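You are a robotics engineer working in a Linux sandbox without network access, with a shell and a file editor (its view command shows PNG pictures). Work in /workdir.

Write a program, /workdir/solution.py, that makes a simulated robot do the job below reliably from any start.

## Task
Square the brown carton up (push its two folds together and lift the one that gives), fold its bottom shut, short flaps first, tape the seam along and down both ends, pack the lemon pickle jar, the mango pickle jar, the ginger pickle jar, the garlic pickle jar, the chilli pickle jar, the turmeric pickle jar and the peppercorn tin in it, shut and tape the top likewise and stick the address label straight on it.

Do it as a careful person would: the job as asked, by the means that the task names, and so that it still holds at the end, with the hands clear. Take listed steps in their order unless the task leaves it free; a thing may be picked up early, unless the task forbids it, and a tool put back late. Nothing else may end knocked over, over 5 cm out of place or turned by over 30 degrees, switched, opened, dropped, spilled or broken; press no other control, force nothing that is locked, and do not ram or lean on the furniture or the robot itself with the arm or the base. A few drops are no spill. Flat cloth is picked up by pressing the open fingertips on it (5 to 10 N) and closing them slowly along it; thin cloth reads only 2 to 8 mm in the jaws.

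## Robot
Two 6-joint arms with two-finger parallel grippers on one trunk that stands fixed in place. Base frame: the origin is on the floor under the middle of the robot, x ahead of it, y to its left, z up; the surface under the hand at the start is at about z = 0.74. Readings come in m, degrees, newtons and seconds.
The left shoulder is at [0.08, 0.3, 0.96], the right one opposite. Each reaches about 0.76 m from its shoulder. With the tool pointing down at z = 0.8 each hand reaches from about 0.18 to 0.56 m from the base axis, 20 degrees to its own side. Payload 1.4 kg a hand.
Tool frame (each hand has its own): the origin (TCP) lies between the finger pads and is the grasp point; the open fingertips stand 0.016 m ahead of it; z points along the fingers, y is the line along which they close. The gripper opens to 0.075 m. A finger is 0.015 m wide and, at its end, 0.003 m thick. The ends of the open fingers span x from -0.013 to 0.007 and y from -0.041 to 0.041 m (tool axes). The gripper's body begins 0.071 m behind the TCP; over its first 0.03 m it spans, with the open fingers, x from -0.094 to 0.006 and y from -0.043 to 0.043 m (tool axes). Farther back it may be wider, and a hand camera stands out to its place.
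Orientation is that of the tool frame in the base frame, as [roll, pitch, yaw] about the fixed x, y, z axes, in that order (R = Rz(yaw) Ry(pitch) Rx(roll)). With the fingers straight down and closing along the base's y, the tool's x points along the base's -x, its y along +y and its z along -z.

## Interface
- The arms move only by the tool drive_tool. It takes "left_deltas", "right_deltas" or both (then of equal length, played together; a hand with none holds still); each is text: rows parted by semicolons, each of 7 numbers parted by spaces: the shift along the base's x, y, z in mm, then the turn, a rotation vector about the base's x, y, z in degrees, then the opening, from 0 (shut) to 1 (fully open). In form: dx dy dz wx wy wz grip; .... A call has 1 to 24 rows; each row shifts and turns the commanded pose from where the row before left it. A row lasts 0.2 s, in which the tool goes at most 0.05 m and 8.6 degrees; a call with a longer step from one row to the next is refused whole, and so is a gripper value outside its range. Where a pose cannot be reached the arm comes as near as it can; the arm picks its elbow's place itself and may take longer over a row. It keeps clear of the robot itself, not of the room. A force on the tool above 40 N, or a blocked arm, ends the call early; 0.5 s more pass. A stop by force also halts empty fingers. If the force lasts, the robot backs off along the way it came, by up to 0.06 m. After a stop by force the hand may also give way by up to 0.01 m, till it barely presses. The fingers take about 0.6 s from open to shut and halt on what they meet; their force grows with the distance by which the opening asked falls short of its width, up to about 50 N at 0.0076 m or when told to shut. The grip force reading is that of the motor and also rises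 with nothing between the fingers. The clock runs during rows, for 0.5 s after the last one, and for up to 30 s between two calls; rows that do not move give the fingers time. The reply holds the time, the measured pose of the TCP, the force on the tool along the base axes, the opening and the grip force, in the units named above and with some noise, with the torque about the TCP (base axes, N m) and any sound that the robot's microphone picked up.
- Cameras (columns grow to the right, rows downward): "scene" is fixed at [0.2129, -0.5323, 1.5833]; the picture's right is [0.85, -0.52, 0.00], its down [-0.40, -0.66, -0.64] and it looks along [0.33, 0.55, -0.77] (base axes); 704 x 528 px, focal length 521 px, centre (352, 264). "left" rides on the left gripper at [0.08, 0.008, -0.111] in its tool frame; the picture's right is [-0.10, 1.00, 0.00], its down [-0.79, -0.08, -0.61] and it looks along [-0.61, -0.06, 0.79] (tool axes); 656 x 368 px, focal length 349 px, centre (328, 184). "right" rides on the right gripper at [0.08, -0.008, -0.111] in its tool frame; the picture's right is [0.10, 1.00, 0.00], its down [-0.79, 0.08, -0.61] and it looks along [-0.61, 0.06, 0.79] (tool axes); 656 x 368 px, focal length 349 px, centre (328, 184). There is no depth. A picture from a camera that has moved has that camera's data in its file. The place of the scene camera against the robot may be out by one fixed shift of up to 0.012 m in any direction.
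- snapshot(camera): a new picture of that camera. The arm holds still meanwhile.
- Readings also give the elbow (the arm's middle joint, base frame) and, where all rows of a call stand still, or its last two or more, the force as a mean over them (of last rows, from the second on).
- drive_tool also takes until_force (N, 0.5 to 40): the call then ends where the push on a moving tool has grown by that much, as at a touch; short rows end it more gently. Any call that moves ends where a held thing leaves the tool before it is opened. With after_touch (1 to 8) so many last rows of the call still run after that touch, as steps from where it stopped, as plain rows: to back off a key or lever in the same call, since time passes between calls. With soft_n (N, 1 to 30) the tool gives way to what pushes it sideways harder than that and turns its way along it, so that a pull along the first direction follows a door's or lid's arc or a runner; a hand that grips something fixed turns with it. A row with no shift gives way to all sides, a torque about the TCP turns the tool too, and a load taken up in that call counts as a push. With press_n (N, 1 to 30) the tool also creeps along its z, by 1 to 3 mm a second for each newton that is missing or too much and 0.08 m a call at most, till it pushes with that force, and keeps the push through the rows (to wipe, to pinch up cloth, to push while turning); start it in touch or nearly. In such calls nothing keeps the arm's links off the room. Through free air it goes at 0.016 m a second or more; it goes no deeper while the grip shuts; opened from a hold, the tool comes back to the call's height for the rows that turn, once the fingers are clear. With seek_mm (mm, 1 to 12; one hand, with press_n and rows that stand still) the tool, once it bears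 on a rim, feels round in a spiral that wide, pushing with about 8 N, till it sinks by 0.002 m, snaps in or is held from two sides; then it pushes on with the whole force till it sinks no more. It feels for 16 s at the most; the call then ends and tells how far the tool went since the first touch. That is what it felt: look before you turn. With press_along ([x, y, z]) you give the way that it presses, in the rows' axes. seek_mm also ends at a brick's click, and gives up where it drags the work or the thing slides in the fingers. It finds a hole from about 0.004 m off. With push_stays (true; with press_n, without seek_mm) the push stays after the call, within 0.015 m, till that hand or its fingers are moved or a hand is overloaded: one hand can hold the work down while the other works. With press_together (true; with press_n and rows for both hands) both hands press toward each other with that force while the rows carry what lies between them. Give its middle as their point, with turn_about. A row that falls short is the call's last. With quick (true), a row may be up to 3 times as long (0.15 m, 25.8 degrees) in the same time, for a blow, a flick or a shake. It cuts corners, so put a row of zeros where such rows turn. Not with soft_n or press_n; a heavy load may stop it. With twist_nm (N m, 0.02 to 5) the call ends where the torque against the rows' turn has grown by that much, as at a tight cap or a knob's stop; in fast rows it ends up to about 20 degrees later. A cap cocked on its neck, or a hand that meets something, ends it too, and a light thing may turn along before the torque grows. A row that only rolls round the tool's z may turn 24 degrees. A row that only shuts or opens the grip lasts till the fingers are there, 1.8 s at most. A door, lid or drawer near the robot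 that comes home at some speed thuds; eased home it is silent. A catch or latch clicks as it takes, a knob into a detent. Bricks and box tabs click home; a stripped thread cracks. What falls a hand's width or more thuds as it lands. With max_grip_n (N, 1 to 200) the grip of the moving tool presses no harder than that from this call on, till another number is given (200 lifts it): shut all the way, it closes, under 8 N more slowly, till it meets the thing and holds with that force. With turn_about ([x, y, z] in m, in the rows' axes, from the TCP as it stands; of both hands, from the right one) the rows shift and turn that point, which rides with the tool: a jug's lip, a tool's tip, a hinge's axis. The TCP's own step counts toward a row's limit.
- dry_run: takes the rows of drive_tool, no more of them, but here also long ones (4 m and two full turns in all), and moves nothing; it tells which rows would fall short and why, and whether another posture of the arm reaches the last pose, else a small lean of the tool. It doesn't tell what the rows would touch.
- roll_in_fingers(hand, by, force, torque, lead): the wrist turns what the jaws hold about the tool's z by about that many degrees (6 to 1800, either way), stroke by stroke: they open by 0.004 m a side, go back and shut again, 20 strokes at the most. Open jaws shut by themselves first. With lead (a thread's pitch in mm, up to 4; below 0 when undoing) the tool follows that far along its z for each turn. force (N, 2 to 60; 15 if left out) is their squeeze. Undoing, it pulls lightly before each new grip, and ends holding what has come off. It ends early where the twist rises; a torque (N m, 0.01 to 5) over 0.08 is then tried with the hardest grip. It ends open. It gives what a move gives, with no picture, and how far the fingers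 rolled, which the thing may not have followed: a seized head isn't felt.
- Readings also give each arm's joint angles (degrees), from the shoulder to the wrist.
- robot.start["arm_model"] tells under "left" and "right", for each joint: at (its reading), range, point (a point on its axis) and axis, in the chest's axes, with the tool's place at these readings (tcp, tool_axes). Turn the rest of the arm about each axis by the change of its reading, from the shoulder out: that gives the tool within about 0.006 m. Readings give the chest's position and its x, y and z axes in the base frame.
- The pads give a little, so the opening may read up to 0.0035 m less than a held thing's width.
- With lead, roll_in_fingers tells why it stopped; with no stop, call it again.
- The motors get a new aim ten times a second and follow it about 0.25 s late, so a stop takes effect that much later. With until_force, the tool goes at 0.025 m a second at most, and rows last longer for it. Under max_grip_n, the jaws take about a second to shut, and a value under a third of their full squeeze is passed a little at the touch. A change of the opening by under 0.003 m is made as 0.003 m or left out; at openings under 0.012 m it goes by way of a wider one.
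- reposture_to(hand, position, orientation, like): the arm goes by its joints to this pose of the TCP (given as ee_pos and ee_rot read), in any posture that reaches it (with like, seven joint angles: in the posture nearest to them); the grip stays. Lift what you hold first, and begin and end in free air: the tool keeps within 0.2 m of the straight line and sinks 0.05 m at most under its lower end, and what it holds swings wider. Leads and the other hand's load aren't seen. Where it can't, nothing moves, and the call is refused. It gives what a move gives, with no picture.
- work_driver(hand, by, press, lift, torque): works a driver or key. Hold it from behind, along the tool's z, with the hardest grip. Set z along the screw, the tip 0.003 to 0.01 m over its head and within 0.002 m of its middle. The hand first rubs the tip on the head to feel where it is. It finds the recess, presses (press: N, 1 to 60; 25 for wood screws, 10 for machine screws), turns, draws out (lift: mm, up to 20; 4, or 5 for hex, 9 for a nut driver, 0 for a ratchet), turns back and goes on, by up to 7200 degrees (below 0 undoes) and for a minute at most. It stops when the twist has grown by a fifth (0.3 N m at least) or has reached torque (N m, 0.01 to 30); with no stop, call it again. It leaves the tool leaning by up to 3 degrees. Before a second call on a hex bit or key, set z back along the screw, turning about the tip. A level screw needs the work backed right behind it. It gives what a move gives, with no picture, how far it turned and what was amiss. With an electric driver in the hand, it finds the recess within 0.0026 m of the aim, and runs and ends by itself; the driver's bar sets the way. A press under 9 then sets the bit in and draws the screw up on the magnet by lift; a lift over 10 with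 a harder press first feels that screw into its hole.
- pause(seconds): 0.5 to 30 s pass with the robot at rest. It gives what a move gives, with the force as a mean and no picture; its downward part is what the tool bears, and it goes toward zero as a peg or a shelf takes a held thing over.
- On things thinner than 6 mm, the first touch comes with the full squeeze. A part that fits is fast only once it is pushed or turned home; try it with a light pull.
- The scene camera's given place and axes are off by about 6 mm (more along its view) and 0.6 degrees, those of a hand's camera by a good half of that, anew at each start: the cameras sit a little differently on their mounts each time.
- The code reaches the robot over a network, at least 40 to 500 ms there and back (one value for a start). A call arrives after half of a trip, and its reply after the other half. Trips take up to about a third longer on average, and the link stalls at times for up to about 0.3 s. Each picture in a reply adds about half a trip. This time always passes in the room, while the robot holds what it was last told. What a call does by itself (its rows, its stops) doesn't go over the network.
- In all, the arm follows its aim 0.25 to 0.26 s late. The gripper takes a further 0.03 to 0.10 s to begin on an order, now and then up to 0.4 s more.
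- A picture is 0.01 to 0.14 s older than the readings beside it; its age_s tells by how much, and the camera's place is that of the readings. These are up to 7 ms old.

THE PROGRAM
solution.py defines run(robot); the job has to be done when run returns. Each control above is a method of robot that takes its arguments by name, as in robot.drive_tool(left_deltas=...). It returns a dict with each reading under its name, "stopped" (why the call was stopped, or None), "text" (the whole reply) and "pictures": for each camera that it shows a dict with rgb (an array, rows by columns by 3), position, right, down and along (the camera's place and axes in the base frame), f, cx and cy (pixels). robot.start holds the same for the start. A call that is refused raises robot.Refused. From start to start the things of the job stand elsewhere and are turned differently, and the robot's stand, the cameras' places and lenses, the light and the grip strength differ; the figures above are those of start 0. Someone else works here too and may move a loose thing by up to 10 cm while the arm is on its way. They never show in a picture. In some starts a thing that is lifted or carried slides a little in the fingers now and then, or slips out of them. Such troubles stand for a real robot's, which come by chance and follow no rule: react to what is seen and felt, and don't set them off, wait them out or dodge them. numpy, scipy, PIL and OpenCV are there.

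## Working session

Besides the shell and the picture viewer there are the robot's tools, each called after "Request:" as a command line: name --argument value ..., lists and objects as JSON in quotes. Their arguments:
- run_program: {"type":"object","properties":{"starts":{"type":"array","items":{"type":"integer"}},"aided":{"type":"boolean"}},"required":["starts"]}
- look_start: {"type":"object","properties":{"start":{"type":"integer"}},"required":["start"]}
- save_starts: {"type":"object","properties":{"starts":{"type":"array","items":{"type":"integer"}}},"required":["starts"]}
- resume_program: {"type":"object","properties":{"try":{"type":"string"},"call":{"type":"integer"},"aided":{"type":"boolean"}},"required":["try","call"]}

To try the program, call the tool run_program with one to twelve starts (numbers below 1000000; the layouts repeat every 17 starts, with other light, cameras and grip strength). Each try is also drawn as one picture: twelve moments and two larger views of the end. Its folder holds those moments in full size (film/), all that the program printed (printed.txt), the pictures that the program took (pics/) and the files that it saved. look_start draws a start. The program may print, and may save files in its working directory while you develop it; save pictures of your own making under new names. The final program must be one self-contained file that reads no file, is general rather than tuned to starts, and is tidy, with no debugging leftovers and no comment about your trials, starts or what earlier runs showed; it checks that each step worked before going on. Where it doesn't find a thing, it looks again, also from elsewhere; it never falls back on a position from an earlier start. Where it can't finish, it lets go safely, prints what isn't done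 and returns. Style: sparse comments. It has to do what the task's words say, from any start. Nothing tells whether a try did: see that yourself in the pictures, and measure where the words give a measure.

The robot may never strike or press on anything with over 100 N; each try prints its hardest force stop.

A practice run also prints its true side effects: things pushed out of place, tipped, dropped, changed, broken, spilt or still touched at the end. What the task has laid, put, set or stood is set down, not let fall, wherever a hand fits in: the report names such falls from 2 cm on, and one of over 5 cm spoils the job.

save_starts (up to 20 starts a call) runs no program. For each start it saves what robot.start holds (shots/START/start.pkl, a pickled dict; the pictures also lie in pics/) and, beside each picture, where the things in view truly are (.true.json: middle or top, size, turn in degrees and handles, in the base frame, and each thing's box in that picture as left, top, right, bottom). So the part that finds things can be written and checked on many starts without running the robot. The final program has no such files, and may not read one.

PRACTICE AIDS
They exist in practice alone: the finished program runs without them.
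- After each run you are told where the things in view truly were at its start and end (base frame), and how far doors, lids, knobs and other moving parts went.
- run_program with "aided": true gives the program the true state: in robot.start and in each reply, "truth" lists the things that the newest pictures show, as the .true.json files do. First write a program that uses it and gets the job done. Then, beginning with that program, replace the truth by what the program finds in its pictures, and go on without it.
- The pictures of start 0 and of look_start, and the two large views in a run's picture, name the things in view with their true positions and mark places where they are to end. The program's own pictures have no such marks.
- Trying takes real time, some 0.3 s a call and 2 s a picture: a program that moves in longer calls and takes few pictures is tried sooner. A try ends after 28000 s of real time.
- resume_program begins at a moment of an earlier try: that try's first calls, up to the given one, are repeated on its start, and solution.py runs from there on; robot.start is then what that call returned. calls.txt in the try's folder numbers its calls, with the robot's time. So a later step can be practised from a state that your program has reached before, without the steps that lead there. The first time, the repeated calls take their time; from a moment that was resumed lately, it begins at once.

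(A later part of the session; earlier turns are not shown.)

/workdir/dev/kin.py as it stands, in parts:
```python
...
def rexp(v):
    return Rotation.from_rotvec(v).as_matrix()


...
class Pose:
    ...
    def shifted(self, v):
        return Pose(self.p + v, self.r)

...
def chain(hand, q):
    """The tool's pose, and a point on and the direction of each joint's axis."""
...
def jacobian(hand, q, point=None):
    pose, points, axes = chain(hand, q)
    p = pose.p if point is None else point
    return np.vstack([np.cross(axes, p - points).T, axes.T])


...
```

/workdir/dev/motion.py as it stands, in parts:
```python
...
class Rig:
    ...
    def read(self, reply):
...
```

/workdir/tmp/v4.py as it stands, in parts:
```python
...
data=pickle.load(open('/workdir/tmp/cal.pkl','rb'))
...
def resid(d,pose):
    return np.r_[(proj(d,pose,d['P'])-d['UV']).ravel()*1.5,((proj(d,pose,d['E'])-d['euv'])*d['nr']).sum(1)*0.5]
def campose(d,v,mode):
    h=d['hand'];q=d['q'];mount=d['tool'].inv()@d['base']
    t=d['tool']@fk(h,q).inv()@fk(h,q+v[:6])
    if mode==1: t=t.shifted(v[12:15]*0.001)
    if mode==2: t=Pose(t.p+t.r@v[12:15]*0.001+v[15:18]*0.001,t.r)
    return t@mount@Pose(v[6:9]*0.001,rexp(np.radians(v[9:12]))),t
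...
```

```bash
cd /workdir/tmp; python - <<'P'
exec(open('v4.py').read().split('for run,ds in')[0])
Q=[]
for run,ds in data.items():
  for h in (L,R):
    D=[d for d in ds if d['hand']==h and len(d['r'])>8 and np.sqrt(np.mean(d['r'][:-6]**2))<1.2]
    sig=np.r_[[3]*6,[1]*3,[0.3]*3,[10]*6]
    f=lambda v:np.r_[np.concatenate([resid(d,campose(d,v,1)[0]) for d in D]),v/sig]
    v=least_squares(f,np.zeros(18),loss='soft_l1',f_scale=2).x;r=f(v)[:-18]
    e=np.array([(campose(d,v,1)[1].p-d['tool'].p)*1000 for d in D])
    print(run[9:],h[0],'%.2f'%np.sqrt(np.mean(r**2)),'q%s m%s %s sh%s tcp%s±%s'%(np.round(v[:6],1),np.round(v[6:9],1),np.round(v[9:12],1),np.round(v[12:15],1),np.round(e.mean(0)),np.round(e.std(0))),
      'fk',np.round(np.mean([(fk(h,d['q']).p-d['tool'].p)*1000 for d in D],0),1), np.round(D[0]['reply']['chest position'],4))
    Q.append(v)
  d=[d for d in ds if d['hand']=='scene'][0];print('   scene',np.round(d['v'][:3]*1000,1),np.round(np.degrees(d['v'][3:]),1),len(d['P']),len(d['E']))
print(np.round(np.mean(Q,0),1),np.round(np.std(Q,0),1))
P
```

```text
17 l 0.79 q[-0.7 -0.   0.9  1.5  2.2  2.6] m[ 0.6  1.9 -1.9] [-0.6  0.2  0. ] sh[ 9.9 -4.1 -0. ] tcp[ 1.  3. -3.]±[4. 2. 3.] fk [ 0.2 -0.1  0.2] [-0.0002 -0.      0.9599]
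17 r 0.79 q[-0.3  0.3 -0.5  0.3  0.  -4.5] m[-1.5  0.1 -4.1] [-0.3 -0.5 -0. ] sh[-0.9  3.9  3. ] tcp[2. 1. 4.]±[1. 2. 1.] fk [ 0.1 -0.1 -0. ] [-0.0002 -0.      0.9599]
   scene [ 4.3 -6.9 -3.3] [-0.  -0.1 -0.4] 5 124
18 l 0.99 q[ 0.2  0.8 -0.5 -0.2  0.2  0.4] m[ 0.2 -0.7 -4.8] [-0.8  0.3  0.1] sh[-0.2 -3.6 -1.2] tcp[ 3. -3. -3.]±[0. 1. 1.] fk [ 0.  -0.2  0. ] [ 0.     -0.      0.9598]
18 r 0.75 q[-0.   0.2 -1.5  3.7 -0.   0.9] m[ 2.2 -0.7  0.2] [ 0.2 -0.2 -0.8] sh[ 12.1  -2.8 -10.5] tcp[ 5. -4. -5.]±[1. 3. 2.] fk [ 0.1  0.1 -0.1] [ 0.     -0.      0.9598]
   scene [ 1.8 -4.7 -6.9] [ 0.5 -0.2  0.1] 6 67
22 l 0.72 q[-0.7 -0.7  0.7  1.9  2.3 -0.5] m[1.9 0.9 1.9] [-0.4  0.3 -0.1] sh[10.1 -1.  -3. ] tcp[ 1.  3. -2.]±[2. 3. 3.] fk [ 0.   0.  -0.1] [ 0.     -0.      0.9602]
22 r 0.62 q[ 0.1  1.  -0.3 -2.6 -0.3  2.8] m[1.3 1.7 1. ] [-0.2  0.1 -0.2] sh[-10.   -3.7   6.8] tcp[-1.  1.  5.]±[1. 4. 2.] fk [ 0.1 -0.  -0.1] [ 0.     -0.      0.9602]
   scene [-43.6   1.8  -4.2] [-0.5 -1.1 -1. ] 6 135
28 l 0.96 q[-0.   0.1  1.3 -0.  -0.9 -3.9] m[-1.3 -1.8  1.3] [-0.3  0.2  0.5] sh[7.2 4.2 7.2] tcp[1. 2. 1.]±[2. 3. 2.] fk [-0.  -0.1  0.1] [-0.0001 -0.      0.9599]
28 r 0.93 q[ 0.7 -0.3 -1.2 -0.9 -1.3 -2.4] m[-1.5  0.1  2.2] [-0.5  0.2  0.5] sh[-6.8  2.9 -8.9] tcp[1. 7. 1.]±[1. 3. 3.] fk [ 0.1 -0.1 -0. ] [-0.0001 -0.      0.9599]
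   scene [ 2.2 -7.1  4.5] [-0.1 -0.2  0.6] 7 118
31 l 1.05 q[-0.1  0.3 -0.4 -2.6 -0.8  3.4] m[-0.1  7.   2.8] [-0.4  0.4  0.4] sh[-10.2   0.9  -2.2] tcp[-0. -3. -0.]±[4. 3. 3.] fk [-0.   0.   0.1] [-0.0001 -0.0001  0.9601]
31 r 0.63 q[-0.1  0.7 -0.6  0.7  0.6  2.4] m[ 0.4  5.3 -1.1] [0.1 0.3 0.1] sh[ 2.3 -4.6  1.2] tcp[ 2. -3. -0.]±[2. 1. 1.] fk [-0.  -0.   0.1] [-0.0001 -0.0001  0.9601]
   scene [ 1.2 -4.9  3.9] [-0.1  0.1 -0.3] 10 72
33 l 0.99 q[ 0.5  0.6 -0.2  1.  -2.3 -1.8] m[ 0.4 -2.1 -2.8] [-0.2  0.3  0.1] sh[7.2 5.2 2.8] tcp[4. 2. 1.]±[1. 1. 2.] fk [0.  0.1 0. ] [-0.     -0.0001  0.96  ]
33 r 0.70 q[ 0.2  1.2  0.  -1.5 -1.1  1. ] m[-0.3  2.6 -1.3] [-0.2 -0.3 -0.1] sh[-2.8 -0.7  9. ] tcp[ 2. -0.  3.]±[1. 2. 2.] fk [-0.2  0.1 -0.2] [-0.     -0.0001  0.96  ]
   scene [ 2.5 -9.  -8.2] [ 0.2 -0.3  0.1] 7 126
[-0.   0.3 -0.2  0.1 -0.1  0.   0.2  1.2 -0.5 -0.3  0.1  0.   1.5 -0.3  0.3  0.   0.   0. ] [0.4 0.5 0.8 1.8 1.3 2.6 1.2 2.6 2.4 0.3 0.3 0.3 7.6 3.4 5.8 0.  0.  0. ]
```

```bash
cd /workdir/tmp; python - <<'P'
exec(open('v4.py').read().split('for run,ds in')[0])
def campose(d,v,mode):
    h=d['hand'];q=d['q'];mount=d['tool'].inv()@d['base']
    t=d['tool']@fk(h,q).inv()@fk(h,q+v[:6])
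    if mode==1: t=t.shifted(v[12:15]*0.001)
    if mode==3: t=Pose(d['tool'].p+v[12:15]*0.001,t.r)
    if mode==4: t=Pose(d['tool'].p+v[12:15]*0.001+fk(h,q+v[:6]*(1,1,1,0,0,0)).p-fk(h,q).p,t.r)
    if mode==5: 
        t=t.shifted(rot(Z,q[0])@v[12:15]*0.001)
    if mode in (6,7):
        J=jacobian(h,q); tau=J[:3].T@Z
        pose,pts,ax=chain(h,q); com=pose@vec(-0.03,0,-0.1); tw=np.array([np.cross(com-p,-Z)@a for p,a in zip(pts,ax)])
        dq=v[:6]+(np.r_[0,v[15],v[16],v[17],v[17],v[17]]*tw*5 if mode==6 else np.r_[0,0,0,v[15:18]]*np.tanh(tw/0.01)*0.1)
        t=(d['tool']@fk(h,q).inv()@fk(h,q+dq)).shifted(v[12:15]*0.001)
    return t@mount@Pose(v[6:9]*0.001,rexp(np.radians(v[9:12]))),t
res={}
for run,ds in data.items():
  for h in (L,R):
    D=[d for d in ds if d['hand']==h and len(d['r'])>8 and np.sqrt(np.mean(d['r'][:-6]**2))<1.2]
    sig=np.r_[[1]*3,[3]*3,[2]*3,[0.3]*3,[10]*3,[5]*3]
    o=[np.sqrt(np.mean(np.concatenate([d['r'][:-6] for d in D])**2))*0.8]
    for mode in (1,3,4,5,6,7):
        f=lambda v:np.r_[np.concatenate([resid(d,campose(d,v,mode)[0]) for d in D]),v/sig]
        v=least_squares(f,np.zeros(18),loss='soft_l1',f_scale=2).x;r=f(v)[:-18];o.append(np.sqrt(np.mean(r**2)))
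        res.setdefault(mode,[]).append(v)
    print(run[9:],h[0],np.round(o,2))
for m,v in res.items(): print(m,np.round(np.mean(v,0),1),np.round(np.std(v,0),1))
P
```

```text
17 l [0.46 0.79 1.42 1.26 1.66 0.7  0.69]
17 r [0.51 0.79 0.79 0.77 0.78 0.7  0.72]
18 l [0.42 0.99 0.99 0.98 1.06 0.91 0.97]
18 r [0.58 0.75 0.97 0.78 1.23 0.73 0.7 ]
22 l [0.43 0.72 1.45 1.16 1.32 0.63 0.68]
22 r [0.4  0.62 0.78 0.61 0.87 0.59 0.61]
28 l [0.49 0.96 1.36 0.95 1.47 0.92 0.96]
28 r [0.53 0.93 0.87 0.79 0.94 0.83 0.87]
31 l [0.59 1.04 1.36 1.2  1.19 0.9  0.88]
31 r [0.37 0.62 0.66 0.68 0.68 0.52 0.51]
33 l [0.5  0.98 1.35 1.29 1.28 0.9  0.91]
33 r [0.37 0.69 0.69 0.8  0.67 0.66 0.65]
1 [-0.   0.3 -0.2  0.1 -0.1  0.   0.3  1.4 -0.5 -0.3  0.1  0.   1.6 -0.3  0.2  0.   0.   0. ] [0.4 0.5 0.7 1.8 1.3 2.5 1.7 3.  2.8 0.3 0.3 0.3 7.6 3.5 5.3 0.  0.  0. ]
3 [-0.1  0.   0.   0.2 -0.1 -0.1  0.2  0.6  0.5 -0.2  0.1  0.   1.5  0.3  1.   0.   0.   0. ] [0.8 0.2 0.2 2.  1.5 2.4 3.5 4.8 5.  0.5 0.3 0.2 3.9 2.9 3.5 0.  0.  0. ]
4 [-0.1  0.4  0.2 -0.5 -0.  -0.   0.6  2.1 -0.1 -0.2  0.  -0.   2.1  0.   2.6  0.   0.   0. ] [0.3 0.8 1.4 1.2 1.4 2.5 3.6 3.5 3.4 0.3 0.3 0.2 7.  3.  6.  0.  0.  0. ]
5 [-0.3  0.7 -0.8  0.3 -0.  -0.2  0.2  0.6  0.3 -0.3  0.1  0.  -1.2  2.   1.   0.   0.   0. ] [0.7 0.6 0.9 2.4 1.4 2.4 2.1 4.2 4.3 0.3 0.3 0.4 7.  3.8 6.4 0.  0.  0. ]
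6 [-0.1 -1.1  0.5  0.3 -0.1 -0.1  0.4  1.4  0.6 -0.1  0.   0.   2.5  0.3 -1.8  0.4 -0.3  0.7] [0.4 1.2 0.9 1.7 1.3 2.6 1.9 3.3 2.9 0.3 0.3 0.2 7.4 3.7 6.4 0.3 0.8 1.2]
7 [-0.   0.2  0.1 -0.3 -0.1  0.   0.1  0.5  0.2 -0.2  0.1  0.1  1.3 -0.2  2.4  0.4  1.8 -0.1] [0.4 0.5 0.8 1.7 1.4 2.4 1.6 3.6 2.4 0.3 0.3 0.2 8.  3.4 4.4 2.  2.1 2.8]
```

```bash
cd /workdir/runs; for n in 015 016 019 029 030 036; do echo "=== $n"; grep -v '^import\|^from' ${n}_start*/solution.py; done
```

```text
=== 015
def run(robot):
    g=Rig(Spy(robot))
    g.place(L,g.pose[L]); g.place(R,g.pose[R])
    for (a,b) in (((0.376,0.186),(0.30,0.50)),):
        p=Pose((*a,0.795),down(0)); q=Pose((*b,0.797),down(20))
        g.swing({L:p.shifted((0,0,0.1))},grip={L:1}); g.go({L:p},speed=0.12,rest=1); show(g,'jar',[L]); g.jaws({L:0},max_grip_n=20); show(g,'held',[L])
        g.go({L:[p.shifted((0,0,0.12)),q.shifted((0,0,0.12))]},rest=2); show(g,'carry',[L]); g.go({L:q},speed=0.1,rest=1); g.jaws({L:1},max_grip_n=200); g.go({L:q.shifted((0,0,0.12))})
    rr=rot(X,25)@down(); tipr=vec(-0.003,-0.0375,0.016)
    atr=lambda p: Pose(vec(*p)-rr@tipr,rr)
    x=0.43
    rl=rot(X,-35)@down()
    g.swing({L:tip_pose((x,0.155,0.86),rl),R:atr((x,-0.26,0.86))},grip={L:0,R:1})
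    g.go({L:tip_pose((x,0.155,0.735),rl),R:atr((x,-0.26,0.735))},speed=0.1,rest=2); show(g,'touch')
    p={L:g.pose[L],R:g.pose[R]}
    p[L].p[1]=tip_pose((x,0.142,0.74),rl).p[1]; p[R].p[1]=atr((x,-0.236,0.74)).p[1]
    tipl=p[L]@vec(-0.003,0,0.016)
    def at(th,F,lean):
        t=math.radians(th)
        d=unit(vec(0,0.22+0.16*math.cos(t),-0.16*math.sin(t)))
        pl=p[L].turned(rot(X,35-lean),tipl)
        pr=p[R].shifted((0,0.16*(1-math.cos(t)),0.16*math.sin(t)))
        return loaded(L,pl,(0,-F*d[1],-3)),loaded(R,pr,F*d)
    def arc(a,b,F,la,lb):
        n=max(2,int(abs(b-a)/4))
        w=[at(a+(b-a)*(i+1)/n,F,la+(lb-la)*(i+1)/n) for i in range(n)]
        g.go({L:[x[0] for x in w],R:[x[1] for x in w]},rest=3,speed=0.08); show(g,'th%d F%d'%(b,F)); g.look(L); print(cart(g.robot)[:120])
    arc(0,0,3,35,35); arc(0,0,12,35,35)
    save(g,'touch',p=p)
    arc(0,10,12,35,35); g.look(R); arc(10,10,18,35,35); g.look(R)
    arc(10,30,12,35,35); g.look('scene')
    save(g,'30',p=p)
=== 016
def run(robot):
    g,m=load(Rig,robot,'015_start6','30'); p=m['p']
    tipl=p[L]@vec(-0.003,0,0.016)
    def at(th,F,lean):
        t=math.radians(th)
        d=unit(vec(0,0.22+0.16*math.cos(t),-0.16*math.sin(t)))
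        pl=p[L].turned(rot(X,35-lean),tipl)
        pr=p[R].shifted((0,0.16*(1-math.cos(t)),0.16*math.sin(t)))
        return loaded(L,pl,(0,-F*d[1],-3)),loaded(R,pr,F*d)
    def arc(a,b,F,la,lb):
        n=max(2,int(abs(b-a)/4))
        w=[at(a+(b-a)*(i+1)/n,F,la+(lb-la)*(i+1)/n) for i in range(n)]
        g.go({L:[x[0] for x in w],R:[x[1] for x in w]},rest=3,speed=0.08); show(g,'th%d F%d'%(b,F)); g.look(L); print(cart(g.robot)[:120])
    arc(30,45,8,35,35); g.look(R)
    arc(45,60,5,35,40); g.look(R)
    arc(60,80,4,40,45); g.look(R); g.look('scene')
    save(g,'80',p=p)
    arc(80,105,4,45,50); g.look(R); g.look('scene')
    save(g,'105',p=p)
    arc(105,80,0,50,50); arc(80,55,0,50,50); g.look('scene')
    g.call('pause',seconds=5); g.look(L); print('released',cart(g.robot)[:170])
=== 019
def run(robot):
    g,m=load(Rig,robot,'016_start6','80'); p=m['p']
    tipr=p[R]@vec(-0.003,-0.0375,0.016)
    def at(th,lean,press):
        t=math.radians(th); r=0.16
        return p[R].turned(rot(Y,-25*(25-lean)/20)@rot(X,lean-25),tipr).shifted((0,r*(1-math.cos(t)),r*math.sin(t)-press))
    def arc(a,b,la,lb,press):
        n=max(2,int(abs(b-a)/4))
        g.go({R:[at(a+(b-a)*(i+1)/n,la+(lb-la)*(i+1)/n,press) for i in range(n)]},rest=2,speed=0.12); show(g,'th%d'%b,[R]); ang(g,'th%d'%b)
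    arc(80,100,25,5,0.006); g.look(R)
    g.go({L:[g.aim[L].shifted((0,0.03,0.12)),g.aim[L].shifted((-0.05,0.12,0.22))]})
    ang(g,'left off')
    save(g,'100',p=p)
    arc(100,125,5,5,0.006); arc(125,145,5,5,0.004); g.look(R)
    save(g,'145',p=p)
    arc(145,100,5,5,-0.005)
    g.go({R:g.aim[R].shifted((0,-0.1,0.04))}); ang(g,'free')
    g.call('pause',seconds=10); ang(g,'rest')
=== 029
def run(robot):
    g=Job(Spy(robot,61))
    g.place(L,g.pose[L]); g.place(R,tip_pose(vec(0.3,-0.45,0.9),down(0,10)))
    bx(g,'start'); f=true_box(g.robot)
    tube=Pose(f.p,rot(Z,bearing(f.r[:,2])))
    g.blocks={'box':(tube,vec(0.13,0.115,0.085))}
    spot=Pose((0.42,-0.0,0.916),rot(Z,115))
    a,b,c=tipped(tube,spot,bend=22)
    print([round(ik(L,p)[1]) for p in [a]+b+c])
    back=a.shifted(vec(-0.05,-0.05,0.005))
    g.travel({L:back},grip={L:0.9}); bx(g,'back')
    g.go({L:a},speed=0.1,rest=1); bx(g,'at')
    g.go({L:b[0]},grip={L:0},speed=0.03,rest=2); bx(g,'shut')
    g.go({L:b[1:]},speed=0.12,turn=25,rest=1); bx(g,'up')
    g.go({L:c},speed=0.08,turn=25,rest=1); bx(g,'down'); save(g,'down')
    g.jaws({L:0.4}); g.go({L:c[-1].shifted(-0.06*c[-1].r[:,2])}); bx(g,'free'); save(g,'up')
    box=rim_now(g); print(box)
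    g.blocks={'box':(box,vec(0.115,0.085,0.085))}
    A=(-30,-10,10,25,40,70,100,125,140); P={}
    for h in (L,R):
        out=X*SIDE[h]
        steps=[(flap_frame(box,out,a)@vec(0,0.06,0.008),panels(box,(max(a,0),max(a,0),0,0))+[beyond(box.p,box.r@-out)]) for a in A]
        P[h]=choose(h,steps)
        P[h]=[loaded(h,p,-flap_frame(box,out,a).r[:,2]*np.clip(a*0.06,0,2.5)) for p,a in zip(P[h],A)]
    g.travel({h:P[h][0].shifted(box.r@X*SIDE[h]*0.02) for h in P},grip={L:0,R:0}); bx(g,'far')
    save(g,'far')
    for k,a in enumerate(A):
        g.go({h:P[h][k] for h in P},speed=0.08,rest=1); bx(g,'fold %d'%a); print('   F',np.round(g.force[L],1),np.round(g.force[R],1),[np.round((g.pose[h].p-g.aim[h].p)*1000) for h in P])
    save(g,'in')
    g.go({h:P[h][3].shifted(Z*0.01) for h in (L,R)},speed=0.1); bx(g,'free'); bx(g,'free'); save(g,'short')
=== 030
def run(robot):
    g,_=load(Job,robot,'029_start6','up')
    show(g); print(g.aim[L])
    box=rim_now(g); print(box); bx(g,'start')
    p=g.aim[L]; g.go({L:p.shifted(-0.03*p.r[:,2]+0.05*Z)},speed=0.1); bx(g,'clear')
    g.blocks={'box':(box,vec(0.115,0.085,0.085))}
    A=(-30,-10,10,25,40,70,100,125,140); P={}
    for h in (L,R):
        out=X*SIDE[h]
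        steps=[(flap_frame(box,out,a)@vec(0,0.06,0.008),panels(box,(max(a,0),max(a,0),0,0))+[beyond(box.p,box.r@-out)]) for a in A]
        P[h]=choose(h,steps); print([describe(box,p) for p in P[h]])
        P[h]=[loaded(h,p,-flap_frame(box,out,a).r[:,2]*np.clip(a*0.06,0,2.5)) for p,a in zip(P[h],A)]
    g.jaws({L:0,R:0})
    for h in P:
        g.travel({h:P[h][0].shifted(box.r@X*SIDE[h]*0.02)}); bx(g,'far')
    save(g,'far')
    for k,a in enumerate(A):
        g.go({h:P[h][k] for h in P},speed=0.08,rest=1); bx(g,'fold %d'%a); print('   F',np.round(g.force[L],1),np.round(g.force[R],1),[np.round((g.pose[h].p-g.aim[h].p)*1000) for h in P])
    save(g,'in')
    g.go({h:P[h][3].shifted(Z*0.01) for h in (L,R)},speed=0.1); bx(g,'free'); bx(g,'free'); save(g,'short')
=== 036
def run(robot):
    g,_=load(Job,robot,'035_start6','moved')
    box=rim_now(g); g.blocks={'box':(box,vec(0.115,0.085,0.085))}
    P={}
    A=((60,0.07,30),(90,0.06,28),(110,0.06,26),(135,0.054,20),(163,0.05,13))
    for h in (L,R):
        out=X*SIDE[h]
        P[h]=[loaded(h,eased(h,tip_pose(flap_frame(box,out,a)@vec(0,r,0.005),down(bearing(box.r@-out),ln)),14),-flap_frame(box,out,a).r[:,2]*np.clip((a-80)*0.08,0,6)) for a,r,ln in A]
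        print([round(ik(h,p)[1]) for p in P[h]])
    g.blocks={'a%d'%i:b for i,b in enumerate(panels(box,(90,90,0,0)))}
    for h in P: g.travel({h:P[h][0]},grip={h:0})
    for k in range(3):
        g.go({h:P[h][1:] for h in P},speed=0.1,rest=1+8*(k==1)); bx(g,'in')
        g.go({h:P[h][-2::-1] for h in P},speed=0.15); bx(g,'free')
    save(g,'short')
    box=rim_now(g)
    flaps={}; seam=bearing(box.r[:,0])
    for h,axes in ((L,hand_axes(seam+155,55,0)),(R,down(seam-78,36))):
        out=-Y*SIDE[h]; along=np.sign(flap_frame(box,out,0).r[:,0]@box.r[:,0])*0.02
        flaps[h]=(out,lambda a,along=along:vec(along,0.064,0.005),lambda a,axes=axes:axes)
        g.travel({h:eased(h,tip_pose(flap_frame(box,out,0)@vec(along,0.064,0.03),axes),14)})
    bx(g,'far'); save(g,'far')
    def rep(aim,now,push):
        bx(g,'fold %d'%aim); print('    ',[(round(now[h]),round(push[h],1),np.round(box.inv()@g.tip(h),3)[1:].tolist(),np.round(box.r.T@g.force[h])[1:].tolist()) for h in (L,R)])
    print(g.fold(box,flaps,-14,90,lambda a:np.interp(a,(0,12,90),(0,8,6)),report=rep))
    save(g,'in')
    g.go({h:[eased(h,tip_pose(flap_frame(box,o,a)@s(a),x(a)),14) for a in (70,45,25)] for h,(o,s,x) in flaps.items()},speed=0.1); bx(g,'free'); save(g,'long')
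```

```bash
cd /workdir/runs; for n in 015 016 019 029 030 036; do echo "=== $n $(ls -d ${n}_*)"; cut -c1-150 ${n}_start*/printed.txt | grep -v '^  \[' | tail -n 12; done
```

```text
=== 015 015_start6
 C[0.438, 0.036, 0.742] yaw-92.0 tilt0 right_wall=2.0 back_wall=178.0 left_wall=2.0 right_top=-0.0 right_bottom=-0.0 lef
SAVED touch at call 15 t 25.4
#16 t28 th10 F12 l p[0.4322 0.1525 0.7601] err[11.1 39.1 -9.8] 7.6deg F[ 2.4 11.5  2.4] M[ 0.03  0.05 -0.1 ] w0.0000 g44.4
#16 t28 th10 F12 r p[ 0.4241 -0.2006  0.7945] err[  0.  -40.8 -22.4] 8.4deg F[ 0.2 -9.8 -2. ] M[-0.2  -0.05  0.12] w0.0750 g0.4
 C[0.436, 0.035, 0.746] yaw-93.0 tilt2 right_wall=2.8 left_wall=2.8 back_wall=177.2 right_top=-0.0 right_bottom=-0.0 lef
#19 t30 th10 F18 l p[0.4314 0.1512 0.7603] err[ 15.6  57.7 -20.9] 12.0deg F[-1.8 15.6  2.1] M[ 0.11 -0.04 -0.04] w0.0000 g44.7
#19 t30 th10 F18 r p[ 0.4234 -0.1974  0.797 ] err[  4.5 -59.5 -29. ] 13.1deg F[ -1.6 -15.3  -0.7] M[-0.29 -0.07  0.04] w0.0750 g0.7
 C[0.435, 0.035, 0.742] yaw-93.0 tilt0 right_wall=9.2 back_wall=170.8 left_wall=9.2 right_top=-0.0 right_bottom=-0.0 lef
#22 t34 th30 F12 l p[0.4322 0.1525 0.7599] err[10.9 38.2 -9.5] 7.4deg F[-0.2 10.3  2.5] M[ 0.08 -0.02 -0.04] w0.0000 g44.2
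#22 t34 th30 F12 r p[ 0.4229 -0.1821  0.8463] err[  0.4 -38.  -17.5] 8.1deg F[-0.1 -8.7  0.2] M[-0.37 -0.09  0.02] w0.0750 g0.3
 C[0.435, 0.035, 0.742] yaw-93.0 tilt0 right_wall=28.0 left_wall=28.0 back_wall=152.0 left_bottom=0.0 right_top=-0.0 rig
SAVED 30 at call 24 t 33.8
=== 016 016_start6
SAVED 80 at call 34 t 42.6
#35 t46 th105 F4 l p[0.4339 0.1589 0.7588] err[7.1 8.9 8.9] 1.8deg F[-2.4  2.9  5.1] M[ 0.09  0.05 -0.03] w0.0000 g44.9
#35 t46 th105 F4 r p[ 0.4268 -0.0041  0.9324] err[-0.5 -4.8  9.5] 0.6deg F[-2.8 -2.9  0.7] M[ 0.02 -0.02  0.04] w0.0750 g0.0
 C[0.434, 0.035, 0.743] yaw-93.0 tilt1 left_wall=103.5 back_wall=76.5 left_bottom=0.0 right_wall=103.5 back_bottom=0.0 b
SAVED 105 at call 38 t 46.4
#39 t50 th80 F0 l p[0.4348 0.1599 0.7585] err[ 6.1  1.  13.1] 1.5deg F[-2.2  0.5  4.8] M[ 0.08 -0.04  0.02] w0.0000 g44.6
#39 t50 th80 F0 r p[ 0.4313 -0.0757  0.9306] err[-0.1  0.9 -1.3] 0.9deg F[4.5 1.2 1.9] M[ 0.    0.03 -0.05] w0.0750 g0.1
 C[0.434, 0.035, 0.743] yaw-93.0 tilt0 left_wall=78.4 back_wall=101.6 left_bottom=0.0 right_wall=78.4 left_top=0.0 back_
#41 t53 th55 F0 l p[0.4348 0.1599 0.7585] err[ 6.1  1.  13.1] 1.5deg F[-2.1  0.5  5.1] M[ 0.06 -0.01 -0.02] w0.0000 g44.4
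#41 t53 th55 F0 r p[ 0.4303 -0.141   0.901 ] err[-1.1 -0.5 -4.4] 1.6deg F[4.6 1.2 0.2] M[-0.08  0.03 -0.02] w0.0750 g0.1
 C[0.435, 0.035, 0.742] yaw-93.0 tilt0 left_wall=52.8 back_wall=127.2 right_wall=52.8 left_bottom=0.0 back_top=0.0 left_
released  C[0.435, 0.035, 0.742] yaw-93.0 tilt0 left_wall=52.7 back_wall=127.3 right_wall=52.7 left_bottom=0.0 back_top=0.0 left_top=0.0 right_top=-0.
=== 019 019_start6
th100 walls [95.7] [0.435, 0.034, 0.743] -93.0 1 bb=0.0 bt=0.0 lb=0.0 lt=0.0 rb=-0.0 rt=-0.0
left off walls [95.9] [0.432, 0.033, 0.742] -91.0 0 bb=0.0 bt=0.0 fb=0.0 lb=0.0 rb=-0.0 rt=-0.0
SAVED 100 at call 39 t 49.4
#40 t52 th125 r p[0.4261 0.0588 0.904 ] err[ 2.6  7.  19. ] 3.1deg F[-3.3 -3.1  2.5] M[-0.11  0.08  0.06] w0.0750 g0.0
th125 walls [125.4] [0.432, 0.033, 0.742] -91.0 0 bb=0.0 bt=0.0 rb=-0.0 rt=-0.0
#42 t55 th145 r p[0.4397 0.0791 0.8841] err[ 16.2 -12.   36.3] 4.4deg F[-4.9 -9.2  8.1] M[-0.28  0.04  0.01] w0.0750 g0.1
th145 walls [135.0] [0.431, 0.027, 0.742] -92.0 0 bb=0.0 bt=-0.8 rb=-0.0 rt=-0.0
SAVED 145 at call 44 t 54.9
#45 t59 th100 r p[ 0.4262 -0.0056  0.9269] err[2.7 6.6 4.3] 1.4deg F[3.3 4.  3.7] M[-0.15  0.04 -0.04] w0.0750 g0.0
th100 walls [103.5] [0.425, 0.025, 0.742] -93.0 0 bb=0.0 bt=-0.8 lb=0.0 rb=-0.0 rt=-0.0
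free walls [85.2] [0.425, 0.025, 0.742] -93.0 0 bb=0.0 bt=-0.8 fb=0.4 lb=0.0 lt=1.3 rb=-0.0 rt=-0.0
rest walls [85.1] [0.425, 0.025, 0.742] -93.0 0 bb=0.0 bt=-0.8 fb=0.4 lb=0.0 lt=1.3 rb=-0.0 rt=-0.0
=== 029 029_start6
#94 fold 70 walls [42.2] c[0.365 0.033 0.871] u107 tilt175 bb=-2 fb=0 lb=-0 rb=5 rt=-1 
   F [-4.7 10.9 16.8] [-2.2 -5.7  0.5] [array([29., 13., 57.]), array([ 12., -15.,   7.])]
#96 fold 100 walls [31.4] c[0.399 0.019 0.871] u105 tilt163 bb=4 bt=8 fb=0 lb=-0 rb=-2 rt=-5 
   F [ 0.8  8.8 16.2] [-1.6 -2.3  1.6] [array([71., 12., 79.]), array([14., -3., 16.])]
#98 fold 125 walls [44.7] c[ 0.387 -0.     0.795] u120 tilt93 bb=1 bt=1 fb=-0 ft=1 lb=0 rb=-0 rt=-1 
   F [-0.7  0.  -0.1] [ 0.7  0.4 -0.7] [array([0., 0., 0.]), array([ 1., -1.,  1.])]
#100 fold 140 walls [44.2] c[0.377 0.014 0.793] u121 tilt90 fb=-0 ft=1 lb=0 lt=-0 rb=-0 rt=-1 
   F [-0.9  0.9 -0.1] [-4.6 -2.2 -1.1] [array([-8.,  1., -2.]), array([ 1., -1.,  5.])]
SAVED in at call 100 t 151.3
#102 free walls [44.2] c[0.379 0.017 0.788] u119 tilt95 fb=-0 ft=1 lb=0 rb=-0 rt=-1 
#103 free walls [44.2] c[0.379 0.017 0.788] u119 tilt95 fb=-0 ft=1 lb=0 rb=-0 rt=-1 
SAVED short at call 103 t 153.7
=== 030 030_start6
#100 fold 70 walls [89.1] c[ 0.406 -0.002  0.869] u117 tilt180 bb=-1 fb=0 lb=60 rb=38 
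   F [-3.4  6.1  4.5] [-1.9 -7.8  2.2] [array([-13.,  20.,  -0.]), array([ 24., -21.,  14.])]
#102 fold 100 walls [89.1] c[0.407 0.    0.869] u117 tilt180 bb=-1 fb=0 lb=95 lt=1 rb=82 
   F [-0.7  1.6  4.3] [-3.  -5.   5.7] [array([ 3.,  5., 14.]), array([ 18., -10.,  23.])]
#104 fold 125 walls [89.1] c[ 0.408 -0.002  0.869] u117 tilt180 bb=-1 fb=0 lb=111 rb=124 rt=-0 
   F [ 1.2 -0.7  3.3] [0.2 1.3 3.2] [array([ 15., -10.,  21.]), array([-1.,  9., 14.])]
#106 fold 140 walls [89.1] c[ 0.408 -0.001  0.869] u117 tilt179 bb=-1 lb=128 lt=1 rb=140 rt=-0 
   F [-2.3  0.9  1.2] [-4.6 -0.4  1.6] [array([ 14., -12.,  14.]), array([-5., 12.,  9.])]
SAVED in at call 106 t 157.7
#108 free walls [89.1] c[ 0.407 -0.003  0.869] u117 tilt180 bb=-1 fb=0 lb=68 rb=76 
#109 free walls [89.1] c[ 0.407 -0.003  0.869] u117 tilt180 bb=-1 fb=0 lb=68 rb=76 
SAVED short at call 109 t 160.1
=== 036 036_start6
#185 fold 37 walls [89.2] c[ 0.461 -0.045  0.869] u127 tilt179 bb=37 fb=16 ft=-1 lb=98 rb=100 
     [(39, 1.6, [-0.048, 0.044], [-9.0, 4.0]), (21, 5.0, [0.07, 0.034], [11.0, 1.0])]
#187 fold 37 walls [89.2] c[ 0.461 -0.045  0.869] u127 tilt179 bb=37 fb=16 ft=-1 lb=98 rb=100 
     [(39, 1.4, [-0.048, 0.044], [-9.0, 3.0]), (22, 5.0, [0.07, 0.034], [14.0, -2.0])]
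#189 fold 38 walls [89.2] c[ 0.461 -0.045  0.869] u127 tilt179 bb=38 fb=16 ft=-1 lb=98 rb=100 
     [(40, 1.2, [-0.048, 0.044], [-7.0, 3.0]), (22, 5.0, [0.07, 0.034], [10.0, 1.0])]
#191 fold 38 walls [89.2] c[ 0.461 -0.045  0.869] u127 tilt179 bb=38 fb=16 ft=-1 lb=98 rb=100 
     [(39, 1.1, [-0.048, 0.044], [-9.0, 3.0]), (22, 5.0, [0.07, 0.034], [9.0, 2.0])]
False
SAVED in at call 191 t 256.1
#193 free walls [87.6] c[ 0.468 -0.04   0.87 ] u128 tilt179 bb=24 fb=9 ft=-1 lb=98 rb=100 
SAVED long at call 193 t 258.5
```

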